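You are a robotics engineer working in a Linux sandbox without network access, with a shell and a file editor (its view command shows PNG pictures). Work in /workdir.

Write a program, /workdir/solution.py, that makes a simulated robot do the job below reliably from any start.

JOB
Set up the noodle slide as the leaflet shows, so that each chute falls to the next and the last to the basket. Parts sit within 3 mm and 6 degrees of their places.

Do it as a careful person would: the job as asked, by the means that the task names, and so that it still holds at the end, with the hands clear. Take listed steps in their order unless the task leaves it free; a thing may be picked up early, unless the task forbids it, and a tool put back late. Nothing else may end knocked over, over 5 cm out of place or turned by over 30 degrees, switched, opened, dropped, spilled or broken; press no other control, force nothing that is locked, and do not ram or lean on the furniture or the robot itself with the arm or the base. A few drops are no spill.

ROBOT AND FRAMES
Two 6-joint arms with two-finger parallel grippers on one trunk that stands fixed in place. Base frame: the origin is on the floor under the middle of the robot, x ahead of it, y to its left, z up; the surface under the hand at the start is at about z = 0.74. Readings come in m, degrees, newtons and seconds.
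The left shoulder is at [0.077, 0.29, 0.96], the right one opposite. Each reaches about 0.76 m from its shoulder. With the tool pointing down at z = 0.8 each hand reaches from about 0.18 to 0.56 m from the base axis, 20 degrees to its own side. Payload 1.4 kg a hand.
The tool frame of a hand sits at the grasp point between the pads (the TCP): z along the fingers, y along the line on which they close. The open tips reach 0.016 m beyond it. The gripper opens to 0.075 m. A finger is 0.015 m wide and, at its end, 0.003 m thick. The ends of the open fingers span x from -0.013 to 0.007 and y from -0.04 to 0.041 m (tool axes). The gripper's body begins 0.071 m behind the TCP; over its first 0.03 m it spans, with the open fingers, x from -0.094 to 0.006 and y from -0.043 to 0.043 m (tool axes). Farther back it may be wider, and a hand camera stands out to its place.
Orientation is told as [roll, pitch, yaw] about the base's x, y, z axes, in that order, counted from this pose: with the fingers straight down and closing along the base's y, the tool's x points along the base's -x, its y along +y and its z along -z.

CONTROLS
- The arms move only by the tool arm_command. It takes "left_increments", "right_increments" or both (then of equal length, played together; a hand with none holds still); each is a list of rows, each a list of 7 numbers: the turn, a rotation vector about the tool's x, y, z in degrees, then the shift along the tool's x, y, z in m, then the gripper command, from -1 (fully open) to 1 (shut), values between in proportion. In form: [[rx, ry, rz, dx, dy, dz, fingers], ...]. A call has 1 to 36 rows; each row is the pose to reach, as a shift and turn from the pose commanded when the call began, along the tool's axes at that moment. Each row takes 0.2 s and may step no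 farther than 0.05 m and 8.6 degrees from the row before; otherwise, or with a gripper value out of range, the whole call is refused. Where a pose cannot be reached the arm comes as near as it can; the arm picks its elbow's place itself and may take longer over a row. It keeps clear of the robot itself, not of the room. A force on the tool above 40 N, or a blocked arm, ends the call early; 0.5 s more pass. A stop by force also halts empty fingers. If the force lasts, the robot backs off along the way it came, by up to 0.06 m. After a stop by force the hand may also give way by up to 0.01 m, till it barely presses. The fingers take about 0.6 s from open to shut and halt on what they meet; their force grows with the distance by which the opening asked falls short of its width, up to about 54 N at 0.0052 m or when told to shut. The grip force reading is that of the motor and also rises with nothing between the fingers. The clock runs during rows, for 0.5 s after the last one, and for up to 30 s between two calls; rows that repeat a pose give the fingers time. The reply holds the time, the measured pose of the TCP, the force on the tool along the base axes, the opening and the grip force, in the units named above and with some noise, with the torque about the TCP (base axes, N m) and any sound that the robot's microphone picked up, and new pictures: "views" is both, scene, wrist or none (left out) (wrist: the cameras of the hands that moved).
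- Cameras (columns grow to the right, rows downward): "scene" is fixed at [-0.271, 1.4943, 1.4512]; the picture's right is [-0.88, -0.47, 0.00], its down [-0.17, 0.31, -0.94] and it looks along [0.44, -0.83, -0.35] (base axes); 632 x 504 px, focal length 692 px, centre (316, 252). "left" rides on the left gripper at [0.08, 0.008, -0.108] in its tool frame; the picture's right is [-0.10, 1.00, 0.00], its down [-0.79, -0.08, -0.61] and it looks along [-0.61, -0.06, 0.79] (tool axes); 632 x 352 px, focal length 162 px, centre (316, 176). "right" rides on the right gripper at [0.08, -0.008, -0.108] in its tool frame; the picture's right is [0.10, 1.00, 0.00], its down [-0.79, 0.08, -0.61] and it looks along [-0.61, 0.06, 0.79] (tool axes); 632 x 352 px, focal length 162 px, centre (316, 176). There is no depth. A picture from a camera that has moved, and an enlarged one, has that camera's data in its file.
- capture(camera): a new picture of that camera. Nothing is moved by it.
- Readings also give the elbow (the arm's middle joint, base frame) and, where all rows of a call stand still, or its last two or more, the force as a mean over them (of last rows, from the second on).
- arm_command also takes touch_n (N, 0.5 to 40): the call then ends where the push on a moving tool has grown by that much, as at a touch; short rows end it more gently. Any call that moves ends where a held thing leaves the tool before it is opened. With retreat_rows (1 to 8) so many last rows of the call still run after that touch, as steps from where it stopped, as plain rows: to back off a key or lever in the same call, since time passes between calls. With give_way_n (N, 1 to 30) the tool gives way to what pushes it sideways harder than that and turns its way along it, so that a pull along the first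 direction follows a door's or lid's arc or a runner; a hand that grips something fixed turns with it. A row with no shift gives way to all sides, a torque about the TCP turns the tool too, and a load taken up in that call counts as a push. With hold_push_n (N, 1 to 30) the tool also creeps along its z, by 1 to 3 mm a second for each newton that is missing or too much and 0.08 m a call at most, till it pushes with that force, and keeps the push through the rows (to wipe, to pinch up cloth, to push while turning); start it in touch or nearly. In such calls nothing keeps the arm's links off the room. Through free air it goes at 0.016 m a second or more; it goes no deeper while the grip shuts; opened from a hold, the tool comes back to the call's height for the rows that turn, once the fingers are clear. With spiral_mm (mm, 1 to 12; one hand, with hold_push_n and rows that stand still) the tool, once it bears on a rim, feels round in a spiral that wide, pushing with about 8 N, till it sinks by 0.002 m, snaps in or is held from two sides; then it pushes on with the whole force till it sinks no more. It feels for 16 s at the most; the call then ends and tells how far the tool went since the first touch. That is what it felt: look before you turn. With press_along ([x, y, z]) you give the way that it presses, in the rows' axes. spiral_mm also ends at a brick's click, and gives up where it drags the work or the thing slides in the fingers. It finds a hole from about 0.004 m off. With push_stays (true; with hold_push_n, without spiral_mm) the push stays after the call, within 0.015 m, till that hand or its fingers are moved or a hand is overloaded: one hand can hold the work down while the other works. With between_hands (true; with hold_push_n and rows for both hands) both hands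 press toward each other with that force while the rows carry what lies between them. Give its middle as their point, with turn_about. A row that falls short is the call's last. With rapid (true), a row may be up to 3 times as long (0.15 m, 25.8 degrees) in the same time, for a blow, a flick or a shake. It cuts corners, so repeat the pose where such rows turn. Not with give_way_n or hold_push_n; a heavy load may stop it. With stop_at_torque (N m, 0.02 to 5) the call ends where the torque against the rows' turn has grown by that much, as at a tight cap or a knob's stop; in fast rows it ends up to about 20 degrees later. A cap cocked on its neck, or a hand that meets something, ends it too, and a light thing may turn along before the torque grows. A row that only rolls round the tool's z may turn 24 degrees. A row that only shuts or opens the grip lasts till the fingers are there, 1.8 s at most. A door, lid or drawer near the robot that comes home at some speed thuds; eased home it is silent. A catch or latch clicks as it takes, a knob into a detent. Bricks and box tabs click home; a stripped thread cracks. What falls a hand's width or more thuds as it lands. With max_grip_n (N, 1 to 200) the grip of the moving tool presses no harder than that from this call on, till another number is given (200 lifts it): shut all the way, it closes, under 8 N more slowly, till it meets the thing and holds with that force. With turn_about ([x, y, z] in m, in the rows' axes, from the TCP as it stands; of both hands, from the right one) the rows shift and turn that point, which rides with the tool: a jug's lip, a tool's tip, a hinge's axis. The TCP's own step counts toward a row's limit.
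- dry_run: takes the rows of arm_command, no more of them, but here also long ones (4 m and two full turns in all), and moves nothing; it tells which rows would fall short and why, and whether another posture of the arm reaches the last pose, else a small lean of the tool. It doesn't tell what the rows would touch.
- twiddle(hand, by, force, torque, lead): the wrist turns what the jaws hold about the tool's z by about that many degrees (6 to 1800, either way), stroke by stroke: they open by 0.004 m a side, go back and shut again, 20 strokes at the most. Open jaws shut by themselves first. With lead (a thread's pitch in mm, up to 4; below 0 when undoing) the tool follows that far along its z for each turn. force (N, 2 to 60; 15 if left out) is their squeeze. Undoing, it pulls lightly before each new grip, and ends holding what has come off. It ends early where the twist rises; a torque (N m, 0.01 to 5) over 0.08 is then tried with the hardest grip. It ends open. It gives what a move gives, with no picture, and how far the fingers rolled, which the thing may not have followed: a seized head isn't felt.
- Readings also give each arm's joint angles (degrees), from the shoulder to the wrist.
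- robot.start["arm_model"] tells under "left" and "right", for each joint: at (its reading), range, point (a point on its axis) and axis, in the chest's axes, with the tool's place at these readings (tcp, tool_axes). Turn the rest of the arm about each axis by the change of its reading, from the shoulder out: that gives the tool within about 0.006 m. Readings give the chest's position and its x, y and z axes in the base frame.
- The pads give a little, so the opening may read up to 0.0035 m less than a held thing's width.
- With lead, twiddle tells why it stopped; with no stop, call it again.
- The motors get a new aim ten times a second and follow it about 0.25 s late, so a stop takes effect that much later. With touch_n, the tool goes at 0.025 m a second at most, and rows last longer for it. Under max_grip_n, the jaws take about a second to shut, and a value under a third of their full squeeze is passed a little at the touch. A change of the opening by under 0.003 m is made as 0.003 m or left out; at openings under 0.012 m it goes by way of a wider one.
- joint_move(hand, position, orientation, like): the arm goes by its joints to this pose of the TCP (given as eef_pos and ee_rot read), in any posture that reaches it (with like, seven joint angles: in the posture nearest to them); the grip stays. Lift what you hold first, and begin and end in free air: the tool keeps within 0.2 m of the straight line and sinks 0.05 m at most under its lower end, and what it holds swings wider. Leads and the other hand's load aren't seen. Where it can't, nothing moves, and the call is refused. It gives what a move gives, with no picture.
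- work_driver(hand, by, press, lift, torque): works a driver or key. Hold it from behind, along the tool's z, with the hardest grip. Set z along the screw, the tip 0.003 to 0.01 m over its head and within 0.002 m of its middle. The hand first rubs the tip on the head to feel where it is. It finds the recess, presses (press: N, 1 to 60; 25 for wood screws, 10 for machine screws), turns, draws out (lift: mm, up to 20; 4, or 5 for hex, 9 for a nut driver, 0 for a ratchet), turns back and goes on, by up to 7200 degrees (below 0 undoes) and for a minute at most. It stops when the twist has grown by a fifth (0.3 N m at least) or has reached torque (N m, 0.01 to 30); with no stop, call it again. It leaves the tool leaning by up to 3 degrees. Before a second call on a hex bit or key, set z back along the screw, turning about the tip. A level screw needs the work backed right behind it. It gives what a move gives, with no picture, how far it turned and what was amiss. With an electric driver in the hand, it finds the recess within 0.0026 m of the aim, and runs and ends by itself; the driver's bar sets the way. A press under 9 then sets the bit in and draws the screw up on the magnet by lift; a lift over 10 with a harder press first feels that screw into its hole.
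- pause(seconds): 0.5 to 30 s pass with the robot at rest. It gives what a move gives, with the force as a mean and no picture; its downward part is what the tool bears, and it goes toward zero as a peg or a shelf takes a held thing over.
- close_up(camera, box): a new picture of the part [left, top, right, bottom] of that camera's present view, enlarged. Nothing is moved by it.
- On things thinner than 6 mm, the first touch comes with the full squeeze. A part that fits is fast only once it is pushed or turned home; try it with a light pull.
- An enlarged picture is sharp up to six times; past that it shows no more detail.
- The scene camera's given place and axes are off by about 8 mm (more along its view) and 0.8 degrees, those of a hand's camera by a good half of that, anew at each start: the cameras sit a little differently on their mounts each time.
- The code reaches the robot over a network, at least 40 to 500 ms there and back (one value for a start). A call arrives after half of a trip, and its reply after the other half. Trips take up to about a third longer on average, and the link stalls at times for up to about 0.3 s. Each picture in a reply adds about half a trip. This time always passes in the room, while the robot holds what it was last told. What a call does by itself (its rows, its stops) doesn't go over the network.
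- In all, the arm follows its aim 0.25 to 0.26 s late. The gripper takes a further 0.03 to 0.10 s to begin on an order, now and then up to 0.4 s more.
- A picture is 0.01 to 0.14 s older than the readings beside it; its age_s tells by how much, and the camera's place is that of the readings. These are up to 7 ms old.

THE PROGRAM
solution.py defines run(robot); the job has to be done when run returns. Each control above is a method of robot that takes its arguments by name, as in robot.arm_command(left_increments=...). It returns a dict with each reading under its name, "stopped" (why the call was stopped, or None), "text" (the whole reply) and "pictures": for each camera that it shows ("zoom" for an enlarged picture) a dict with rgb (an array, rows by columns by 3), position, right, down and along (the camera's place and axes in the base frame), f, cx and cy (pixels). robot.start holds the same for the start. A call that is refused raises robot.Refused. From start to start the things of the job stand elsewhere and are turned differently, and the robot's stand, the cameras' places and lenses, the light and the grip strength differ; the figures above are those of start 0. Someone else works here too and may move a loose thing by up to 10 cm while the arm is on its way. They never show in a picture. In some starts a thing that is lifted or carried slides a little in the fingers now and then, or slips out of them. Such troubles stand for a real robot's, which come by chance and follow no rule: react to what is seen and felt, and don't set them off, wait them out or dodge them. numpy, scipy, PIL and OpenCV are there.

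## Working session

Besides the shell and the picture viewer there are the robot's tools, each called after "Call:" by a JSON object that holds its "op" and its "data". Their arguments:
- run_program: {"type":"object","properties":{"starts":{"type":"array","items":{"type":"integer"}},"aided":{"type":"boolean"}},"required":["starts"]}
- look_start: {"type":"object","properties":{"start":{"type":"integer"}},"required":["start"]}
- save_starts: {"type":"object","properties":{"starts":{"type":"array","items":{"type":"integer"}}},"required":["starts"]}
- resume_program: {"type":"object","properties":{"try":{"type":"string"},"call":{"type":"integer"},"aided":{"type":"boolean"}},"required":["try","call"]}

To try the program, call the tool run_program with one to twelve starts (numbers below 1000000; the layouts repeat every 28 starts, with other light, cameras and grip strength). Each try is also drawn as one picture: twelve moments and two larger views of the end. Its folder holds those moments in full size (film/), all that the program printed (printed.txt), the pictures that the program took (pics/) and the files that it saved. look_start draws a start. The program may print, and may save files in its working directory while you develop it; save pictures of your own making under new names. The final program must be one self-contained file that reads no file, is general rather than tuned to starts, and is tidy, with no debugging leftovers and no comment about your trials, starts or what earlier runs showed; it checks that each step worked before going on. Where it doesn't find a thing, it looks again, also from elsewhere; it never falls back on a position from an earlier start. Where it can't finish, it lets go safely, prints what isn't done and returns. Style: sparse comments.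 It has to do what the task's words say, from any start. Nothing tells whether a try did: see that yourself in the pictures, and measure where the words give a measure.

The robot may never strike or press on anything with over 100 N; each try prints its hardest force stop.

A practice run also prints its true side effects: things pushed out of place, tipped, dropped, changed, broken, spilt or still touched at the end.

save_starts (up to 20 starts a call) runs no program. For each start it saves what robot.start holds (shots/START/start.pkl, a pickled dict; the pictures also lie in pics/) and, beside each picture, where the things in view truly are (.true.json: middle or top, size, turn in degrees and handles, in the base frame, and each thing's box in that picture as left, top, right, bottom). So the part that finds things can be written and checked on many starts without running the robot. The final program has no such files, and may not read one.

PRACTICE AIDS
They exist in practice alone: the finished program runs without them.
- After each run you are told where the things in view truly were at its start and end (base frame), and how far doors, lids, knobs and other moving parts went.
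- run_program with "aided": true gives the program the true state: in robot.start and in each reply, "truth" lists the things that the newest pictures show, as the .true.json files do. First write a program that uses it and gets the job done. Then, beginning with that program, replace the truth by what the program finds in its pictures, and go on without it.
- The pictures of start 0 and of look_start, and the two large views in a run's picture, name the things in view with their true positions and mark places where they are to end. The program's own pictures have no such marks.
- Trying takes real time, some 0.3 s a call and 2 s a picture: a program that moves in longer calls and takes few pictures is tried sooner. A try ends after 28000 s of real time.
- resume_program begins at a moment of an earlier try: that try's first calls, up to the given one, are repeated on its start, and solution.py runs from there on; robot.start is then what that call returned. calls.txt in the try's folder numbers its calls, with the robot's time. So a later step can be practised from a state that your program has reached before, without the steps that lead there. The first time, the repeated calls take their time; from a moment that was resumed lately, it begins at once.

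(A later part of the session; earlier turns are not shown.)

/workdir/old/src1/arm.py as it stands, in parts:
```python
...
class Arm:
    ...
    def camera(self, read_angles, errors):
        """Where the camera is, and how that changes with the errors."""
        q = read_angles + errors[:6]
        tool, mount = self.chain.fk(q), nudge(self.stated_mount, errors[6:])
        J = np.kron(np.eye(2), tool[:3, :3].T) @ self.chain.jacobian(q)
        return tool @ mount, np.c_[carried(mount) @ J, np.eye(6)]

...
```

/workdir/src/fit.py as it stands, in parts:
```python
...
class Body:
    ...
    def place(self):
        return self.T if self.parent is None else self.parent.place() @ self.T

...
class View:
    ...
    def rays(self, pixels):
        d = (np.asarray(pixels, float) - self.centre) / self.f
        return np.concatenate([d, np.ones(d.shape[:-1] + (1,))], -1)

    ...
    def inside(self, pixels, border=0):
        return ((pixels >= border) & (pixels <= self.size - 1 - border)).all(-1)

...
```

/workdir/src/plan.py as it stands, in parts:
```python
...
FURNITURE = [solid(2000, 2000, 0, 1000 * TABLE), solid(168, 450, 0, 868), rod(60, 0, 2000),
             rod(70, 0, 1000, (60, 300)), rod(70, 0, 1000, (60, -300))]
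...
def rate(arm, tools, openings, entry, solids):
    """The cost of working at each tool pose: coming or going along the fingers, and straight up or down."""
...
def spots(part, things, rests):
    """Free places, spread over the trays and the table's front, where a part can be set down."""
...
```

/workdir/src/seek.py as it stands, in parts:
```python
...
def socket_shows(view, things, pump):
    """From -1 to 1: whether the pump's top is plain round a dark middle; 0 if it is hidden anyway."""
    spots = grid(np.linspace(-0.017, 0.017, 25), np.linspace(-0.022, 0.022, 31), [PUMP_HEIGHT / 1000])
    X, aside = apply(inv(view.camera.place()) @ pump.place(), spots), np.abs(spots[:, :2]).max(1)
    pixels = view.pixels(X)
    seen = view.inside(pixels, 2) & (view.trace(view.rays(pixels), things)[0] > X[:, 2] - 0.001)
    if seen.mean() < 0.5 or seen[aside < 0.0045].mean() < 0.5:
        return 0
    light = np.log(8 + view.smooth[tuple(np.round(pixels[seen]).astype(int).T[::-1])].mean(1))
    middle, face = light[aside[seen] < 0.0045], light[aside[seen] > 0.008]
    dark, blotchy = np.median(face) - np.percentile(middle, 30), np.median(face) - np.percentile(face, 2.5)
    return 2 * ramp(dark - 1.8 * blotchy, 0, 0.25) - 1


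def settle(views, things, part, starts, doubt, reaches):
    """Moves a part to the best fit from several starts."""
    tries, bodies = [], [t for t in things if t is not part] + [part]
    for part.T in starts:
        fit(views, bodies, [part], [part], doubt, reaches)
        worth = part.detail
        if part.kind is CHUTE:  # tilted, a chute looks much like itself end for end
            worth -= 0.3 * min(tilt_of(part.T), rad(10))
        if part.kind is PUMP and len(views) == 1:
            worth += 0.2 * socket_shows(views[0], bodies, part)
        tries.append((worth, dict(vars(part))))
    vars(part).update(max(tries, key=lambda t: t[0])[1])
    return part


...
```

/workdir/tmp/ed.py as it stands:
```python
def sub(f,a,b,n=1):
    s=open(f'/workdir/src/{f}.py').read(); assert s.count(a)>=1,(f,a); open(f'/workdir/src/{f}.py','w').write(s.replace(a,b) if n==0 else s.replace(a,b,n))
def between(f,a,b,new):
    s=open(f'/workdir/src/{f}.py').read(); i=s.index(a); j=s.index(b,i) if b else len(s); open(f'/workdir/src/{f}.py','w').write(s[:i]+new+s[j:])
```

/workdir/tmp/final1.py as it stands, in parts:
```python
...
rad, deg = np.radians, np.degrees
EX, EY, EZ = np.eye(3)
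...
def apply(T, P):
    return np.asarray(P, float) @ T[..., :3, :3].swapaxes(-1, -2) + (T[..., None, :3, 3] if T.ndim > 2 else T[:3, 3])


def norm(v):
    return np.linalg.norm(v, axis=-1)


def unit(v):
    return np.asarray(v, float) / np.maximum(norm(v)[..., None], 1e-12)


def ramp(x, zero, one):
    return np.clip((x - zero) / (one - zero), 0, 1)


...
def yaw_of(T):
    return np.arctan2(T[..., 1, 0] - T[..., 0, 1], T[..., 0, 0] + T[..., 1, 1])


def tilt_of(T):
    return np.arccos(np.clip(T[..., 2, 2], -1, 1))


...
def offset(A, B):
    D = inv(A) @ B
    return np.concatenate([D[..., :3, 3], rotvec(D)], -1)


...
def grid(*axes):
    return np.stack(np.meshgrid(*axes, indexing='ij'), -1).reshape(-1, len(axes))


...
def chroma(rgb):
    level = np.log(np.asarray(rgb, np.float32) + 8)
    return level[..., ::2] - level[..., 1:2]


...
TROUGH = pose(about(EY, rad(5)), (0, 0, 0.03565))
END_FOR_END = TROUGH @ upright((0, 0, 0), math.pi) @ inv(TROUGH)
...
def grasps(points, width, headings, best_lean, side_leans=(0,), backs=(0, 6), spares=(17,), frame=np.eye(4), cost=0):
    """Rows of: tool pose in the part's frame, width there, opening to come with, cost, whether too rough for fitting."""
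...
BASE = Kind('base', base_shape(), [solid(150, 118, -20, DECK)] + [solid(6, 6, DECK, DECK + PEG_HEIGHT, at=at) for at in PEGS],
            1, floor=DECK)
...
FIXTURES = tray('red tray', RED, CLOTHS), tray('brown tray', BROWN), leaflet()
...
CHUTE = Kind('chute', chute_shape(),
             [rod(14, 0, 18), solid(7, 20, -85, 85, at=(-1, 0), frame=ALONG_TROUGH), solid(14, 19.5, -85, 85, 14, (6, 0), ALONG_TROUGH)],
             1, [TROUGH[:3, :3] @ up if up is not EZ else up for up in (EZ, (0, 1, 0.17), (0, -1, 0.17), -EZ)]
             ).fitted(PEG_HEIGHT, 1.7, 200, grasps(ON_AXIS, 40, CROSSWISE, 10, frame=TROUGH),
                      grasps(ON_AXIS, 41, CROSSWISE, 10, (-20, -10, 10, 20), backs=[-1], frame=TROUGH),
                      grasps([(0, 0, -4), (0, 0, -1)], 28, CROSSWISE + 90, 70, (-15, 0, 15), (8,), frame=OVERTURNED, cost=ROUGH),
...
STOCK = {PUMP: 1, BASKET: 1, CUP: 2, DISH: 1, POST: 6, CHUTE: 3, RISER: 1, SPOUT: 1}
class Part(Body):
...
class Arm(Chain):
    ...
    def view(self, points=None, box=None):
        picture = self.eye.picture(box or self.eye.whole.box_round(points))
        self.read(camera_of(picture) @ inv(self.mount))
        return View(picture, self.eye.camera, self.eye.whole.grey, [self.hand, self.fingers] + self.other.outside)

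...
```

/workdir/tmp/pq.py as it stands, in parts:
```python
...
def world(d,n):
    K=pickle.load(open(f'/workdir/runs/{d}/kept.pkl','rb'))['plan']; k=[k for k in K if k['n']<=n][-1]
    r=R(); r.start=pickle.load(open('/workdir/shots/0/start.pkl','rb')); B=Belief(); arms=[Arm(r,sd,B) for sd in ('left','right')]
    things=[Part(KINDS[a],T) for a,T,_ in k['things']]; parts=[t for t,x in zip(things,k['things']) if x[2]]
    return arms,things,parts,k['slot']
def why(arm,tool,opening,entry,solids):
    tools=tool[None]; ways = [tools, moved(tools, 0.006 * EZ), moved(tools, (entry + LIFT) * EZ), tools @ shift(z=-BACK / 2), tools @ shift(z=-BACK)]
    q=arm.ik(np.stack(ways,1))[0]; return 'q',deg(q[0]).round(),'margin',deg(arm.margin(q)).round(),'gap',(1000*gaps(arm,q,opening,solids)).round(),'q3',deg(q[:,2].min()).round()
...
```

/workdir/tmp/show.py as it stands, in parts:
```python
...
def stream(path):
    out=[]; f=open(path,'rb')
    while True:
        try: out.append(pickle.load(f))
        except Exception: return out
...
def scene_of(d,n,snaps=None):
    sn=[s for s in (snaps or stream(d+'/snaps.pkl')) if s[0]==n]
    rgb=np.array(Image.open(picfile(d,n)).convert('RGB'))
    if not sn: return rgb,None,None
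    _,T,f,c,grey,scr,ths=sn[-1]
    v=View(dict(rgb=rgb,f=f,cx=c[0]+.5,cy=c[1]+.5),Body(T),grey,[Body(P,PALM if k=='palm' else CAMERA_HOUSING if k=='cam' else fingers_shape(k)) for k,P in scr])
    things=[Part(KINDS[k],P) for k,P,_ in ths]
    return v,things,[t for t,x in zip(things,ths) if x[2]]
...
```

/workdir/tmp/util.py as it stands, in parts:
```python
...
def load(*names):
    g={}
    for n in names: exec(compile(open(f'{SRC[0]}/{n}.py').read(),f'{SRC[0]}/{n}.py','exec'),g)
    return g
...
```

```bash
cd /workdir && N=40 W=200 ./lg 041:27 689 720; cat tmp/show.py | head -50
```

```text
689 aim 13 highest chute left (510 420 745 y135 t0) lean 59.96 41.0 False
689 go left 1 0.02 (491 415 880 y0 t180)
691 inspect 0.94 260 [0.7 1.8 0.4 0.4 0.2 0.] (508 420 745 y135 t0) ERR(-3 -0 1 y-0 t0/0)
691 PICK 13 highest chute left (508 419 746 y135 t1) lean 59.93 41.0 False
691 go left 2 0.02 (437 474 807 y-8 t120)
693 close 0.99 191 [0.7 0.4 -1.4 -0.3 -0.4 0.2] (507 420 744 y135 t0) ERR(-4 -0 -0 y0 t0/0)
695 reach [1.7 2.9 0.3 0.7 0.2 0.5] [-0.6 0.6 0.7 0.2 0.2 0.1]
696 width 40.2 41.0
697 gripped 0.96 [-0.3 -0.2 -1.1 1. -0.1 -0.2] [0.4 0.3 0.2 0.3 0.2 0.2]
698 put highest chute (507 420 744 y135 t0) 0.45
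698 go left 1 0.02 (480 448 817 y-8 t121)
700 in hand 1 [0.81 0.76 0.76] 3 0.95 [0. 0. -0. -0.1 -0. 0.1]
701 rehearse 14.5 [-2. -1. 11.5 -0.3 0.8 0.7] False [-1. -0.9 1.7]
702 rehearse 9.0 [-1.4 1.7 9. 0.2 0.4 0.2] True [-1.9 -0.7 2.1]
703 creep 6.0 [-1.7 1.8 6.2 0.2 0.4 0.3] [-1.2 -1.5 1.2]
704 step 3.0 [-1.7 1.6 2.7 0.2 0.5 0.3] [-1.7 -1.9 1.8]
705 step -0.0 [-1.3 1.9 -0. 0.2 0.4 0.3] [-0.2 -0.5 2.4]
707 aim 13 highest chute left (507 420 744 y135 t0) lean 59.64 41.0 False
707 go left 2 0.02 (488 414 880 y-90 t180)
709 inspect 0.96 254 [0.3 0.6 0.5 0.1 0.4 -0.2] (506 419 745 y135 t0) ERR(-3 1 0 y-0 t0/0)
709 PICK 13 highest chute left (506 419 745 y135 t1) lean 59.97 41.0 False
709 go left 2 0.02 (435 473 807 y-8 t120)
711 close 0.94 198 [0.9 0.2 -0.9 -0.3 -0.4 0.2] (506 420 744 y135 t0) ERR(-4 1 -0 y0 t0/0)
713 reach [0.7 1.8 -1.4 0.6 0.2 0.5] [-2.1 -0.5 -0.5 0.2 0.1 0.1]
714 reach [2.2 2.1 -1.1 0.5 0.2 0.5] [0.7 0.9 0.4 0.4 -0.1 0.2]
715 width 40.5 41.0
716 gripped 0.96 [-0. -0. -0.5 0.5 -0.1 -0.1] [0.3 0.3 0.2 0.3 0.2 0.2]
717 put highest chute slot 6.53
717 go left 3 0.02 (618 44 985 y-55 t121)
718 lookouts 280 [1. 0.33] (np.float64(5.6), np.float64(1.0), np.float64(1.3), array([-233., -85., 35.]))
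718 go right 1 0.02 (515 -107 961 y-15 t126)
# show.py run n n n ... : overlays of the fitted outlines (yellow = matched)
from util import *
import os
G=load('kin','shape','colour','fit','parts'); globals().update(G)
KINDS={k.name:k for k in (*STOCK,*FIXTURES,BASE)}
def stream(path):
    out=[]; f=open(path,'rb')
    while True:
        try: out.append(pickle.load(f))
        except Exception: return out
def rundir(r): return glob.glob(f'/workdir/runs/{r.replace(":","_start")}')[0]
_F={}
def picfile(d,n,k='zoom'):
    if n==0: return f'{d}/pics/000_{k}.png'
    if d not in _F:
        ns=[i for i,c in enumerate(stream(d+'/calls.pkl')) if i and c[2]['pictures']]
        fs=sorted({int(os.path.basename(f).split('_')[0]) for f in glob.glob(d+'/pics/*.png')}-{0})
        _F[d]=dict(zip(ns,fs))
    return f'{d}/pics/{_F[d][n]:03d}_{k}.png'
def scene_of(d,n,snaps=None):
    sn=[s for s in (snaps or stream(d+'/snaps.pkl')) if s[0]==n]
    rgb=np.array(Image.open(picfile(d,n)).convert('RGB'))
    if not sn: return rgb,None,None
    _,T,f,c,grey,scr,ths=sn[-1]
    v=View(dict(rgb=rgb,f=f,cx=c[0]+.5,cy=c[1]+.5),Body(T),grey,[Body(P,PALM if k=='palm' else CAMERA_HOUSING if k=='cam' else fingers_shape(k)) for k,P in scr])
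    things=[Part(KINDS[k],P) for k,P,_ in ths]
    return v,things,[t for t,x in zip(things,ths) if x[2]]
if __name__=='__main__':
    d=rundir(sys.argv[1]); snaps=stream(d+'/snaps.pkl'); ims=[]
    picfile(d,min(s[0] for s in snaps if s[0]))
    for n in map(int,sys.argv[2:]):
        n=max(k for k in _F[d] if k<=n)
        v,things,sought=scene_of(d,n,snaps)
        im=v if things is None else overlay(G,v,things,sought)
        if im.shape[0]>352 and len(sys.argv)>4: im=cv2.resize(im,None,fx=352/504,fy=352/504,interpolation=cv2.INTER_AREA)
        cv2.putText(im,str(n),(4,16),0,0.6,(255,0,0),2); ims.append(im)
    mont(ims,2,'/workdir/tmp/a.png')
```

```bash
cd /workdir/tmp && cat > pq2.py <<'E'
from pq import *
import show
snaps=show.stream('/workdir/runs/041_start27/snaps.pkl')
arms,things,parts,slot=world('041_start27',700); arm=arms[0]
K=pickle.load(open('/workdir/runs/041_start27/kept.pkl','rb'))['plan']; k=[k for k in K if k['n']<=700][-1]
print('slot',slot[:3,3],deg(yaw_of(slot)),deg(tilt_of(slot)), deg(k['arms'][0][0]))
for n in (697,716):
    s=[s for s in snaps if s[0]==n][-1]
    F=[P for kk,P in s[5] if not isinstance(kk,str)][0]
    C=[P for kk,P,x in s[6] if x][0]
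    G_=inv(C)@F
    d=offset(G_,CHUTE.grasps); g=(norm(d[:,:3])*1000+deg(norm(d[:,3:]))).argmin()
    print(n,g,(d[g]*[1000,1000,1000,57,57,57]).round(1),CHUTE.costs[g],CHUTE.openings[g],(1000*CHUTE.grasps[g][:3,3]).round())
    solids=FURNITURE+[b for t in things if t is not parts[0] for b in t.solids()]
    for nm,T in (('nom',slot@CHUTE.grasps[g]),('act',slot@G_)):
        for o in (CHUTE.openings[g],0.0592,0.0512):
            print(nm,o,rate(arm,T[None],np.array([o]),CHUTE.entry,solids),*why(arm,T,o,CHUTE.entry,solids))
E
python3 pq2.py
```

```text
slot [0.6152 0.0055 0.9124] 87.35009870495114 0.12722673101299417 [-1.7081 -0.1179  0.6646 -1.0655  0.4206 -2.9409]
697 1022 [ 0.2 -1.2  1.8 -0.6 -0.4  0.2] 3.02890625 0.058 [39. -0. 32.]
nom 0.058 [4.3063] q [-15.  56. -45.  42.  51.  69.] margin [25. 24. 10. 27. 27.] gap [23. 26. 30. 30. 30.] q3 -60.0
nom 0.0592 [4.3063] q [-15.  56. -45.  42.  51.  69.] margin [25. 24. 10. 27. 27.] gap [24. 26. 30. 30. 30.] q3 -60.0
nom 0.0512 [4.3063] q [-15.  56. -45.  42.  51.  69.] margin [25. 24. 10. 27. 27.] gap [22. 25. 30. 30. 30.] q3 -60.0
act 0.058 [inf] q [-15.  57. -48.  45.  51.  70.] margin [22. 20. -1. 23. 22.] gap [25. 28. 30. 30. 30.] q3 -71.0
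act 0.0592 [inf] q [-15.  57. -48.  45.  51.  70.] margin [22. 20. -1. 23. 22.] gap [25. 28. 30. 30. 30.] q3 -71.0
act 0.0512 [inf] q [-15.  57. -48.  45.  51.  70.] margin [22. 20. -1. 23. 22.] gap [24. 26. 30. 30. 30.] q3 -71.0
716 1022 [-0.4 -1.2  1.  -0.1 -0.   0.2] 3.02890625 0.058 [39. -0. 32.]
nom 0.058 [4.3063] q [-15.  56. -45.  42.  51.  69.] margin [25. 24. 10. 27. 27.] gap [23. 26. 30. 30. 30.] q3 -60.0
nom 0.0592 [4.3063] q [-15.  56. -45.  42.  51.  69.] margin [25. 24. 10. 27. 27.] gap [24. 26. 30. 30. 30.] q3 -60.0
nom 0.0512 [4.3063] q [-15.  56. -45.  42.  51.  69.] margin [25. 24. 10. 27. 27.] gap [22. 25. 30. 30. 30.] q3 -60.0
act 0.058 [6.0838] q [-15.  56. -46.  43.  51.  69.] margin [24. 22.  7. 26. 25.] gap [24. 27. 30. 30. 30.] q3 -63.0
act 0.0592 [6.0838] q [-15.  56. -46.  43.  51.  69.] margin [24. 22.  7. 26. 25.] gap [24. 27. 30. 30. 30.] q3 -63.0
act 0.0512 [6.0838] q [-15.  56. -46.  43.  51.  69.] margin [24. 22.  7. 26. 25.] gap [23. 25. 30. 30. 30.] q3 -63.0
```

```bash
cd /workdir && grep -n "riser" runs/041_start23/log.txt | cut -c1-220 | head -20; grep -h "riser" runs/03[57]_start*/log.txt runs/032_start*/log.txt runs/036_start*/log.txt 2>/dev/null | grep PICK | sed -E 's/^\[[^]]*\] //' | cut -c1-100 | head -50
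```

```text
61:[57 p27 85s] find riser 0.88(578 -437 747 y-13 t0)*
281:[270 p91 423s]   stock riser 0.38 486
292:[270 p91 448s] find riser 0.88(579 -438 747 y0 t0)* 0.42(530 795 740 y-2 t1)
341:[317 p111 511s]   near riser 0.95 66
380:[357 p130 560s]   near riser 0.91 96
648:[623 p244 925s]   near riser 0.86 103
855:[833 p320 1185s]   near riser 0.71 167
963:[949 p363 1379s]   aim 14 riser right (579 -438 747 y0 t0) lean 59.93 15.0 False
970:[954 p365 1385s] PICK 14 riser right (578 -438 751 y-29 t5) lean 57.06 15.0 False
976:[961 p367 1392s] put riser slot 0.2
980:[962 p367 1399s] put riser slot 0.2
987:[969 p372 1420s] SETBACK the place of the riser is not where it was 
990:[971 p372 1428s] put riser (377 -282 748 y-45 t45) 0.02
1057:[1012 p388 1632s] find riser 0.94(364 -528 749 y180 t90)* 0.94(569 -530 750 y0 t90) 0.93(569 -530 750 y-0 t90)
1108:[1045 p404 1827s] find riser 0.96(364 -530 749 y180 t90)* 0.90(371 -530 749 y179 t90) 0.69(702 -25 749 y90 t90)
1164:[1081 p422 2069s] find riser 0.94(567 -529 752 y-0 t90)* 0.94(361 -528 751 y180 t89) 0.91(364 -529 751 y-180 t89)
PICK 14 riser right 0.06 (597 -381 745 y1 t1) lean 60.25 15.0 False
PICK 14 riser right 0.19 (593 -280 745 y-2 t1) lean 67.9 15.0 False
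PICK 14 riser right 0.06 (605 -413 739 y7 t2) lean 58.44 15.0 False
PICK 14 riser right 0.06 (592 -417 739 y2 t2) lean 58.87 15.0 False
PICK 14 riser right 0.06 (594 -385 747 y-1 t0) lean 60.41 15.0 False
PICK 14 riser right 0.6 (538 -460 748 y1 t1) lean 52.5 15.0 False
PICK 14 riser right 0.06 (605 -322 745 y0 t1) lean 60.66 15.0 False
PICK 14 riser right 0.06 (580 -326 744 y0 t0) lean 60.2 15.0 False
PICK 14 riser right 0.06 (602 -365 747 y2 t1) lean 59.7 15.0 False
PICK 14 riser right 0.06 (589 -388 745 y1 t1) lean 60.4 15.0 False
PICK 14 riser right 0.06 (597 -380 746 y-2 t1) lean 60.5 15.0 False
PICK 14 riser right 0.19 (594 -279 746 y2 t0) lean 67.92 15.0 False
PICK 14 riser right 0.06 (592 -415 746 y3 t0) lean 60.23 15.0 False
PICK 14 riser right 0.06 (594 -385 747 y-0 t1) lean 60.57 15.0 False
PICK 14 riser right 0.06 (597 -362 745 y2 t1) lean 60.6 15.0 False
PICK 14 riser right 0.06 (579 -327 745 y0 t1) lean 60.26 15.0 False
PICK 14 riser right 0.06 (591 -388 745 y1 t1) lean 60.66 15.0 False
PICK 14 riser right 0.06 (585 -431 746 y0 t1) lean 60.31 15.0 False
PICK 14 riser right 0.06 (604 -408 747 y1 t0) lean 60.14 15.0 False
PICK 14 riser right 0.06 (596 -362 745 y4 t1) lean 60.49 15.0 False
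PICK 14 riser right 0.06 (532 -477 746 y1 t1) lean 60.3 15.0 False
PICK 14 riser right 0.06 (597 -322 747 y4 t1) lean 59.86 15.0 False
PICK 14 riser right 0.06 (604 -321 746 y4 t1) lean 59.92 15.0 False
PICK 14 riser right 0.06 (603 -362 746 y3 t1) lean 59.93 15.0 False
PICK 14 riser right 0.06 (602 -412 746 y2 t1) lean 60.32 15.0 False
PICK 14 riser right 0.06 (584 -430 746 y0 t0) lean 60.37 15.0 False
```

```bash
cd /workdir/tmp && python3 - <<'E'
import pickle,numpy as np
np.set_printoptions(precision=2,suppress=True,linewidth=200)
R=pickle.load(open('tw2.pkl','rb')); print(len(R))
def f(s): return '-' if not s else '%5.2f %5.2f n%d i%.2f'%(*s[0],s[1],s[2])
import collections
for r in R:
    if r[3]: print(r[:5],'|',f(r[5][0]),'|',f(r[5][1]))
E
cat ../src/colour.py; sed -n 1,140p ../src/fit.py
```

```text
620
('027_start12', 420, 'inspect', True, 0.52) |  0.35  0.01 n58 i0.38 | -0.02 -0.03 n58 i0.32
('027_start12', 553, 'close', True, 0.55) |  0.02 -0.32 n61 i0.92 | -
('027_start12', 555, 'close', True, 0.43) |  0.20 -0.26 n61 i0.91 | -
('031_start37', 549, 'inspect', True, 0.19) | -0.01 -0.06 n27 i0.29 | -0.00 -0.03 n27 i0.38
('033_start87', 514, 'inspect', True, 0.47) |  0.09  0.06 n52 i0.33 | -0.34 -0.08 n52 i0.38
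('036_start174', 827, 'inspect', True, 0.87) |  0.35  0.09 n61 i0.80 | -
('036_start174', 830, 'close', True, 0.73) |  0.26 -0.08 n42 i1.00 | -
('036_start174', 834, 'gripped', True, 0.48) | - | -
('041_start18', 684, 'inspect', True, 0.87) |  0.46  0.12 n19 i0.52 | -0.07 -0.29 n58 i0.12
('041_start18', 686, 'close', True, 0.73) |  0.51  0.14 n61 i0.63 | -0.05 -0.27 n61 i0.15
('041_start18', 690, 'gripped', True, 0.85) |  0.42  0.08 n61 i0.83 |  0.06  0.22 n61 i0.12
('041_start18', 998, 'inspect', True, 0.8) |  0.50  0.04 n61 i0.62 | -
('041_start18', 1000, 'close', True, 0.87) |  0.23  0.00 n61 i1.00 | -
('041_start18', 1002, 'close', True, 0.83) |  0.35  0.09 n61 i0.99 | -
('041_start18', 1006, 'gripped', True, 0.1) | - | -


# ----------------------------------------------------------------- colours

def chroma(rgb):
    level = np.log(np.asarray(rgb, np.float32) + 8)
    return level[..., ::2] - level[..., 1:2]


def grey_of(rgb):
    """The camera's colour cast, from the pale things in a whole picture."""
    c = chroma(rgb[::3, ::3]).reshape(-1, 2)
    pale = (np.abs(c).max(1) < 0.25) & (rgb[::3, ::3].mean(2).ravel() > 110)
    if pale.sum() < 200:
        return np.array([0.02, -0.06], np.float32)
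    c = c[pale]
    return np.median(c[c[:, 1] > np.percentile(c[:, 1], 50)], 0)


def likeness(rgb, grey):
    """How much each colour looks like each paint, from 0 to 1; the paint is the last axis."""
    c = chroma(rgb) - grey
    hue, depth = np.degrees(np.arctan2(c[..., 1], c[..., 0])), np.hypot(c[..., 0], c[..., 1])
    light = np.asarray(rgb, np.float32).mean(-1)

    def near(middle, half, soft=8):
        return ramp(np.abs(wrap(hue - middle, 360)), half + soft, half)

    out = np.zeros(hue.shape + (PAINTS,), np.float32)
    out[..., GREEN] = near(-118, 21, 6) * ramp(depth, 0.15, 0.35)
    pale = ramp(depth, 0.3, 0.15) * ramp(light, 100, 140)
    out[..., CREAM] = near(-80 - 12 * pale, 17 + 12 * pale) * ramp(depth, 0.03, 0.10) * ramp(depth, 1.1, 0.8) * ramp(light, 25, 50)
    out[..., WHITE] = np.maximum(ramp(depth, 0.2, 0.1), near(-30, 28) * ramp(depth, 0.42, 0.3)) * ramp(light, 45, 85)
    out[..., BLUE] = near(168, 26) * ramp(depth, 0.05, 0.14) * ramp(light, 8, 20)
    out[..., NAVY] = near(72, 60) * ramp(depth, 0.12, 0.3)
    out[..., YELLOW] = near(-74, 12) * ramp(depth, 0.65, 0.95) * ramp(light, 15, 35)
    out[..., RED] = near(-12, 11) * ramp(depth, 0.35, 0.6)
    out[..., BROWN] = near(-42, 12) * ramp(depth, 0.2, 0.35) * ramp(light, 150, 110)
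    out[..., BLACK] = ramp(depth, 0.4, 0.25) * ramp(light, 125, 85)
    return out


# ------------------------------------------------- fitting shapes to pictures

def spread(metres, degrees):
    """Covariance of a pose, along and about its own axes."""
    return np.diag(np.r_[np.broadcast_to(metres, 3), rad(np.broadcast_to(degrees, 3))] ** 2)


def carried(D):
    """Maps a small motion of a frame to that of a frame fixed to it at D."""
    R, (x, y, z), out = D[:3, :3].T, D[:3, 3], np.zeros((6, 6))
    out[:3, :3], out[:3, 3:], out[3:, 3:] = R, R @ np.array([[0, z, -y], [-z, 0, x], [y, -x, 0]]), R
    return out


def felt_at(D, doubt):
    return carried(D) @ doubt @ carried(D).T


def level_doubt(T, metres, degrees):
    """A doubt given along and about the room's axes, in those of the pose T."""
    return felt_at(pose(T[:3, :3]), spread(metres, degrees))


class Body:
    """A pose, maybe riding on another body."""

    def __init__(self, T, shape=None, parent=None):
        self.T, self.shape, self.parent = T, shape, parent
        self.match, self.detail, self.seen = 0.0, 0.0, 0

    def place(self):
        return self.T if self.parent is None else self.parent.place() @ self.T

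    def chain(self):
        return [self] + (self.parent.chain() if self.parent else [])

    def step(self, d):
        self.T = nudge(self.T, d)

    def lever(self, place):
        return carried(inv(self.place()) @ place)

    def corners(self, margin=0.0):
        return apply(self.place(), self.shape.middle + CORNERS * (self.shape.high - self.shape.middle + margin))


class View:
    """A picture taken by a camera, which is a body; `screen` holds what of the robot may be in the way."""

    def __init__(self, picture, camera, grey, screen=()):
        self.rgb, self.camera, self.grey, self.screen = picture['rgb'], camera, grey, list(screen)
        self.f, self.centre = picture['f'], np.array([picture['cx'], picture['cy']]) - 0.5
        self.size = np.array(self.rgb.shape[1::-1])
        self.n = picture.get('n')  #DBG
        self.smooth = cv2.GaussianBlur(self.rgb.astype(np.float32), (0, 0), 0.7)

    def pixels(self, X):
        return self.centre + self.f * X[..., :2] / np.maximum(X[..., 2:], 1e-3)

    def project(self, P):
        return self.pixels(apply(inv(self.camera.place()), P))

    def rays(self, pixels):
        d = (np.asarray(pixels, float) - self.centre) / self.f
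        return np.concatenate([d, np.ones(d.shape[:-1] + (1,))], -1)

    def on_level(self, pixels, z):
        T = self.camera.place()
        d = self.rays(pixels) @ T[:3, :3].T
        return T[:3, 3] + d * ((z - T[2, 3]) / np.minimum(d[..., 2:], -1e-6))

    def inside(self, pixels, border=0):
        return ((pixels >= border) & (pixels <= self.size - 1 - border)).all(-1)

    def box_round(self, points):
        """The smallest sharp part of the view that holds the points."""
        p = np.clip(self.project(points), 0, self.size)
        half = self.size / 2 * np.clip((np.ptp(p, axis=0) / self.size).max(), 1 / 6, 1)
        middle = np.clip((p.min(0) + p.max(0)) / 2, half, self.size - half)
        return [int(round(v)) for v in (*(middle - half), *(middle + half))]

    def trace(self, rays, bodies):
        """Depth and paint of what each ray meets first."""
        depth, paint = np.full(len(rays), np.inf), np.zeros(len(rays), int)
        camera = self.camera.place()
        for body in list(bodies) + self.screen:
            D = inv(body.place()) @ camera
            local = rays @ D[:3, :3].T
            step = 1 / np.where(np.abs(local) < 1e-9, 1e-9, local)
            a, b = (body.shape.low - D[:3, 3]) * step, (body.shape.high - D[:3, 3]) * step
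            near = np.flatnonzero(np.maximum(np.minimum(a, b).max(1), 0) <= np.maximum(a, b).min(1))
            for i in np.array_split(near, len(near) // 4000 + 1) if len(near) else ():
                d, tri = cast(D[:3, 3], local[i], body.shape.tris)
                wins = d < depth[i]
                depth[i[wins]], paint[i[wins]] = d[wins], body.shape.paint[tri[wins]]
        return depth, paint


class Outline:
    """Points on a body's visible edges in a view, and the picture's edges near them."""

    def __init__(self, view, body, bodies, spacing=4.0):
        self.view, self.body = view, body
        shape, D = body.shape, inv(view.camera.place()) @ body.place()
        facing = (shape.normals * (inv(D)[:3, 3] - shape.ends[:, :1])).sum(2) > 0
        rim = facing[:, 0] != facing[:, 1]
        edges = np.flatnonzero(rim | facing.all(1) & shape.crease)
        ends = apply(D, shape.ends[edges])
        length = norm(ends[:, 1] - ends[:, 0]) * view.f / np.maximum(ends[..., 2].min(1), 0.08)
        count = np.ceil(length / spacing).astype(int)
        e = np.repeat(edges, count)
        s = (np.arange(len(e)) - np.repeat(np.cumsum(count) - count, count) + 0.5) / np.repeat(count, count)
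        along = shape.ends[e, 1] - shape.ends[e, 0]
        P = shape.ends[e, 0] + s[:, None] * along
        X = apply(D, P)
        p = view.pixels(X)
        tangent = view.pixels(apply(D, P + 1e-4 * unit(along))) - p
        normal = unit(tangent)[:, ::-1] * [1, -1]
        face = np.where(facing[e, 0], 0, 1)
        into = view.pixels(apply(D, P + 1e-4 * shape.inward[e, face])) - p
        normal *= np.where((normal * into).sum(1) > 0, -1, 1)[:, None]
        cell = np.c_[np.floor(p / (0.7 * spacing)), np.round(1.3 * normal)]
        keep = np.flatnonzero((X[:, 2] > 0.03) & view.inside(p, 3))
        if len(keep):
            keep = keep[view.trace(view.rays(p[keep]), bodies)[0] > X[keep, 2] - 0.0008]
            keep = keep[np.unique(cell[keep], axis=0, return_index=True)[1]]
        faint = ~rim[e] & (shape.sides[e, 0] == shape.sides[e, 1])
        if len(keep):
            i, j = keep[spatial.cKDTree(p[keep]).query_pairs(4.5, output_type='ndarray')].T
            gap = np.abs(((p[i] - p[j]) * normal[i]).sum(1))
            crowded = (np.abs((normal[i] * normal[j]).sum(1)) > 0.9) & (gap > 0.6) & (gap < 3.2)
            keep = keep[~(faint[keep] & np.isin(keep, np.r_[i[crowded], j[crowded]]))]
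        self.P, self.p, self.normal, self.rim = P[keep], p[keep], normal[keep], rim[e[keep]]
        self.sheen = int(0.002 * view.f / max(D[2, 3], 0.1))  # so far in, a glossy flank mirrors its surroundings
        beside = np.concatenate([self.p - 2 * self.normal, self.p + 2 * self.normal])
        self.inner, self.outer = view.trace(view.rays(beside), bodies if len(keep) else [])[1].reshape(2, -1)

    def __len__(self):
```

```bash
cd /workdir && N=40 W=220 ./lg 041:23 945 992; cd tmp && python3 show.py 041:23 952 954 956 960; grep -i "riser" ../runs/041_start23/printed.txt | head -3 | cut -c1-300
```

```text
949 snug/proud 0.75 0.75 [0. -0.4 -0.1 0.1 0.1 1.8]
949 stock highest chute 0.89 929
949 seated? highest chute [-0.1 -0.3 -0.1 0.2 -0. 2.2] 0.9 943 ERR(0 1 1 y0 t0/0)
949 aim 14 riser right (579 -438 747 y0 t0) lean 59.93 15.0 False
949 go right 1 0.02 (350 -435 1173 y-25 t105)
950 go left 1 0.02 (350 435 1173 y25 t105)
951 go right 1 0.02 (560 -432 1022 y-15 t150)
953 tight 0.85 0.63
953 inspect 0.88 204 [-1.4 -0.7 3.8 1.7 4.1 -25.9] (578 -439 750 y-26 t5) ERR(-0 -0 4 y-24 t4/5)
954 near spout 0.97 160
954 PICK 14 riser right (578 -438 751 y-29 t5) lean 57.06 15.0 False
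954 go right 2 0.02 (534 -457 854 y22 t123)
956 close 0.88 160 [3.6 1.4 -0.3 0. 0.4 -1.3] (581 -439 750 y-31 t5) ERR(4 -1 4 y-29 t5/5)
958 reach [1.2 -0.6 -1. 0.2 -0.4 -0.4] [-0.3 -0.1 -0.5 -0.1 -0. 0.]
959 width 13.3 15.0
960 gripped 0.67 [0.8 -0.4 0.5 2.3 0.2 0.7] [1.1 1. 0.6 0.7 0.7 4.1]
961 put riser slot 0.2
961 go right 2 0.02 (621 -146 893 y45 t121)
962 LAG [-2.1 -53. -13.3 13.6 1.3 -6.5]
962 SETBACK the arm fell short 
962 put riser slot 0.2
962 go right 2 0.02 (621 -147 893 y45 t121)
963 lookouts 120 [1. 1.] (np.float64(4.3), np.float64(1.0), np.float64(1.6), array([-343., 198., 56.]))
963 go left 2 0.02 (328 -72 852 y-65 t126)
969 in hand 1 [0.51 0.46 0.48] 6 0.84 SLID [-6. 0.8 -1.8 -3.1 -5.4 0.1]
969 measured 0.55/323 0.00/254 0.06/639 [0.8 0.6 0.4 0.2 0.2 2.4] ERR(-50 227 2 y-10 t4/7)
969 measured 0.50/316 0.01/255 0.06/626 [0.8 0.6 0.5 0.2 0.2 2.4] ERR(-50 224 -0 y-11 t4/7)
969 SETBACK the place of the riser is not where it was 
970 LAG [-1.9 47. 3.9 -12.9 -1.3 6.7]
970 SETBACK the arm fell short 
971 put riser (377 -282 748 y-45 t45) 0.02
971 go left 2 0.02 (350 435 1173 y25 t105)
972 go right 2 0.02 (431 -281 840 y-1 t161)
974 in hand 1 [0.58 0.52 0.54] 3 0.79 SLID [0. -0.3 1.4 0.4 -2.1 -0.7]
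975 rehearse 14.5 [-1.6 0.5 18.2 0.6 0.3 0.6] True [-0.1 0.3 2.1]
976 rehearse 9.0 [0.9 -0.7 8. 0. -0.1 0.5] True [-0.7 -0.1 2.3]
977 creep 6.0 [1.4 -0.9 4.8 0. -0.1 0.4] [0.2 -0.2 1.]
978 step 3.0 [1.2 -0.3 1.7 -0.1 0. 0.4] [-0.7 -0.1 2.]
979 step -0.0 [1.9 -0.6 -0.8 -0.1 -0.1 0.4] [0.1 -0.5 1.6]
981 go left 1 0.02 (350 435 1173 y25 t105)
Not in place: pump, basket, cup, cup, dish, post, post, post, lowest chute, post, post, middle chute, post, highest chute, riser, spout
```

View /workdir/tmp/a.png

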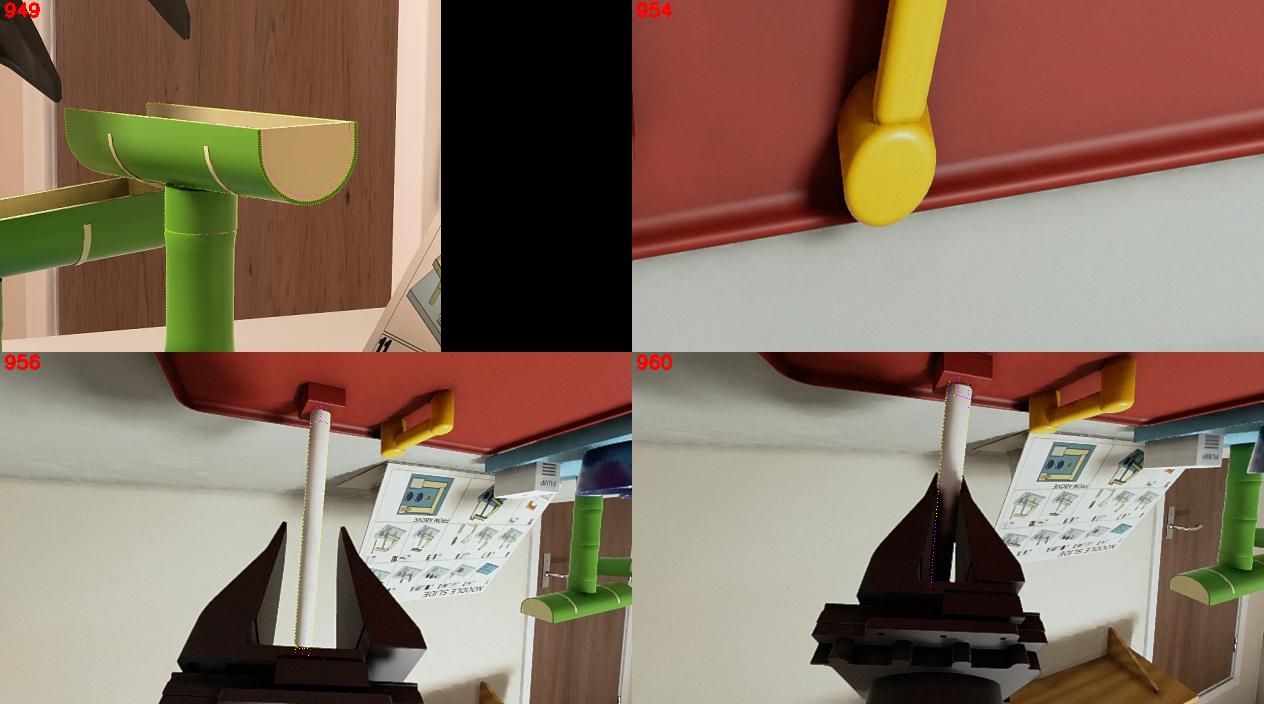

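```bash
cd /workdir && sed -n 1,45p src/xa.py; sed -n 945,965p runs/041_start23/calls.txt | cut -c1-140; ls runs/041_start23
```

```text
BLUE_AREA = 0.3 * 0.236


class Bench:
    def __init__(self, robot):
        self.belief = Belief()
        self.arms = [Arm(robot, side, self.belief) for side in ('left', 'right')]
        camera = self.belief.add(Body(camera_of(robot.start['pictures']['scene'])), spread([0.008, 0.008, 0.015], 0.8))
        self.scene = Eye(robot, 'scene', camera)
        self.base, self.parts = Body(np.eye(4), BASE_SHAPE), []

    def things(self):
        return [self.base] + self.parts

    def scene_view(self, points):
        screen = [b for a in self.arms for b in (a.hand, a.fingers, Body(np.eye(4), CAMERA_HOUSING, a.hand))]
        return View(self.scene.picture(self.scene.whole.box_round(points)), self.scene.camera, self.scene.whole.grey, screen)

    def find_base(self, view):
        blue = cv2.morphologyEx((likeness(view.smooth, view.grey)[..., BLUE] > 0.6).astype(np.uint8), cv2.MORPH_OPEN, np.ones((3, 3)))
        labels, count = ndimage.label(blue)
        if not count:
            return False
        pixels = np.argwhere(labels == np.bincount(labels[labels > 0]).argmax())[:, ::-1]
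        middle, _, angle = cv2.minAreaRect(view.on_level(pixels, TABLE + DECK / 1000)[:, :2].astype(np.float32))
        before, tries = self.belief.save(), []
        for turn in range(4):
            self.base.T = upright((*middle, TABLE), rad(angle + 90 * turn))
            self.belief.add(self.base, spread([0.03, 0.03, 0.0002], [0.03, 0.03, 8]))
            self.belief.fit([view], [self.base], [self.base], (40, 20, 8, 4))
            tries.append((self.base.match, self.belief.save()))
            self.belief.restore(before)
        match, best = max(tries, key=lambda t: t[0])
        say('base', [round(t[0], 2) for t in tries])  #DBG
        if match > 0.6:
            self.belief.restore(best)
        return match > 0.6

    def reachable(self, arm, p, heading, lean):
        q = arm.ik(pose(hand_axes(rad(heading), rad(lean + np.arange(0, 45, 3))), p))
        q = q[arm.margin(q) > rad(5)]
        return q[0] if len(q) else None

945 2378.7 s arm_command
946 2381.9 s arm_command
947 2382.4 s close_up
948 2383.0 s close_up
949 2383.7 s close_up
950 2390.2 s arm_command
951 2396.4 s arm_command
952 2400.6 s arm_command
953 2401.0 s close_up
954 2402.1 s close_up
955 2407.0 s arm_command
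956 2407.5 s close_up
957 2410.4 s arm_command
958 2413.4 s arm_command
959 2415.6 s arm_command
960 2416.0 s close_up
961 2418.9 s arm_command
962 2424.7 s arm_command
963 2428.4 s arm_command
964 2435.8 s arm_command
965 2436.3 s close_up
calls.pkl
calls.txt
film
film.png
kept.pkl
log.txt
pics
printed.txt
snaps.pkl
solution.py
```

```bash
cd /workdir/tmp && python3 - <<'E'
import pickle,numpy as np
np.set_printoptions(precision=2,suppress=True,linewidth=200)
R=pickle.load(open('tw2.pkl','rb'))
# right cases only: index0 = dam end, index1 = open end
for end in (0,1):
    X=np.array([[*r[5][end][0],r[5][end][1],r[5][end][2],r[4]] for r in R if not r[3] and r[5][end] and r[2]!='gripped' and r[4]>0.6])
    X=X[X[:,3]>0.3]
    print('dam' if end==0 else 'open',len(X))
    for c in (0,1): print(np.percentile(X[:,c],[0,2,10,25,50,75,90,98,100]))
def op(s):
    if not s or s[2]<0.3: return 0
    a,b=s[0]; return 2*max(np.clip((abs(a)-0.08)/0.08,0,1),np.clip((-b-0.12)/0.08,0,1))-1
import collections
for kind in ('inspect','close'):
  for w in (False,True):
    v=[op(r[5][1])-op(r[5][0]) for r in R if r[3]==w and r[2]==kind and r[4]>0.5]
    print(kind,w,np.histogram(v,[-2.1,-1.5,-0.5,0.5,1.5,2.1])[0])
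for r in R:
    if not r[3] and r[2]!='gripped' and op(r[5][1])-op(r[5][0])<-0.3: print(r)
E
```

```text
dam 174
[-0.04 -0.04 -0.02 -0.01  0.01  0.03  0.05  0.07  0.08]
[-0.15  0.02  0.06  0.11  0.16  0.25  0.34  0.44  0.46]
open 235
[-0.38 -0.32 -0.09 -0.05  0.33  0.4   0.44  0.47  0.52]
[-0.68 -0.55 -0.45 -0.33  0.01  0.06  0.09  0.13  0.22]
inspect False [  0   0  11 159  34]
inspect True [1 3 0 0 0]
close False [  0   0  12 186   2]
close True [0 5 0 0 0]
```

```bash
cd /workdir/tmp && cp -r ../src ../old/src_final1 && python3 - <<'E'
from ed import *
# shared sampler
sub('fit','''    def trace(self, rays, bodies):
''','''    def sample(self, points, bodies):
        """The colours at those of the points that are in sight, and which these are."""
        X = apply(inv(self.camera.place()), points)
        pixels = self.pixels(X)
        seen = self.inside(pixels, 2) & (X[:, 2] > 0.03) & (self.trace(self.rays(pixels), bodies)[0] > X[:, 2] - 0.001)
        return self.smooth[tuple(np.round(pixels[seen]).astype(int).T[::-1])], seen

    def trace(self, rays, bodies):
''')
between('seek','''    X, aside = apply(inv(view.camera.place()) @ pump.place(), spots)''','''    middle, face = light''','''    (colours, seen), aside = view.sample(apply(pump.place(), spots), things), np.abs(spots[:, :2]).max(1)
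    if seen.mean() < 0.5 or seen[aside < 0.0045].mean() < 0.5:
        return 0
    light = np.log(8 + colours.mean(1))
''')
sub('seek','''def settle(views,''','''def turned_round(view, things, chute):
    """Whether the chute lies end for end: its dam has the trough's tint, while other things show through its open end."""
    bowl = [(x, 0.017 * math.cos(a), -0.017 * math.sin(a)) for x in np.linspace(-0.07, 0.07, 15) for a in rad(np.arange(20, 161, 20))]
    mouth = grid([0.085], np.linspace(-0.014, 0.014, 11), np.linspace(-0.014, 0.003, 7))
    mouth, others, openness = mouth[norm(mouth[:, 1:]) < 0.0145], [t for t in things if t is not chute], []
    for T in chute.place(), chute.place() @ END_FOR_END:
        own, beyond = (chroma(view.sample(apply(T @ TROUGH, points), others + [Part(CHUTE, T)])[0]) for points in (bowl, mouth))
        outward = unit(0.085 * EX - apply(inv(T @ TROUGH), view.camera.place()[:3, 3]))[0] > 0.3
        if outward and len(own) > 15 and len(beyond) > 10:
            red, blue = np.median(beyond, 0) - np.median(own, 0)
            openness.append(2 * max(ramp(abs(red), 0.08, 0.16), ramp(blue, 0.12, 0.2)) - 1)
        else:
            openness.append(0)
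    return openness[1] > openness[0] + 0.5


def settle(views,''')
sub('seek','''            worth -= 0.3 * min(tilt_of(part.T), rad(10))
''','''            worth -= 0.3 * min(tilt_of(part.T), rad(10)) + 0.2 * (len(views) == 1 and turned_round(views[0], bodies, part))
''')
E
cat > tw3.py <<'E'
from show import *
G=load('kin','shape','colour','fit','parts','arm','seek'); globals().update(G)
import show; show.__dict__.update(G); show.KINDS={k.name:k for k in (*STOCK,*FIXTURES,BASE)}
import collections,time
R=pickle.load(open('tw2.pkl','rb')); C=collections.Counter(); last=None; t=0
for d,n,what,wrong,m,_ in R:
    if what=='gripped' or m<0.45: continue
    d='/workdir/runs/'+d
    if d!=last: snaps=stream(d+'/snaps.pkl'); last=d
    v,things,sought=scene_of(d,n,snaps); p=[t for t in sought if t.kind is CHUTE][0]
    t0=time.time(); a=turned_round(v,things,p); t+=time.time()-t0
    p.T=p.T@END_FOR_END; b=turned_round(v,things,p)
    C[what,wrong,bool(a),bool(b)]+=1
    if a!=wrong: print(d,n,what,wrong,m)
print(sorted(C.items()),t)
E
time python3 tw3.py 2>&1 | tail
```

```text
/workdir/runs/033_start87 514 inspect True 0.47
/workdir/runs/036_start174 830 close True 0.73
[(('close', False, False, False), 13), (('close', False, False, True), 187), (('close', True, False, False), 1), (('close', True, True, False), 4), (('inspect', False, False, False), 12), (('inspect', False, False, True), 192), (('inspect', True, False, True), 1), (('inspect', True, True, False), 4)] 2.504950761795044
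real	0m17.679s
user	0m17.184s
sys	0m0.670s
```

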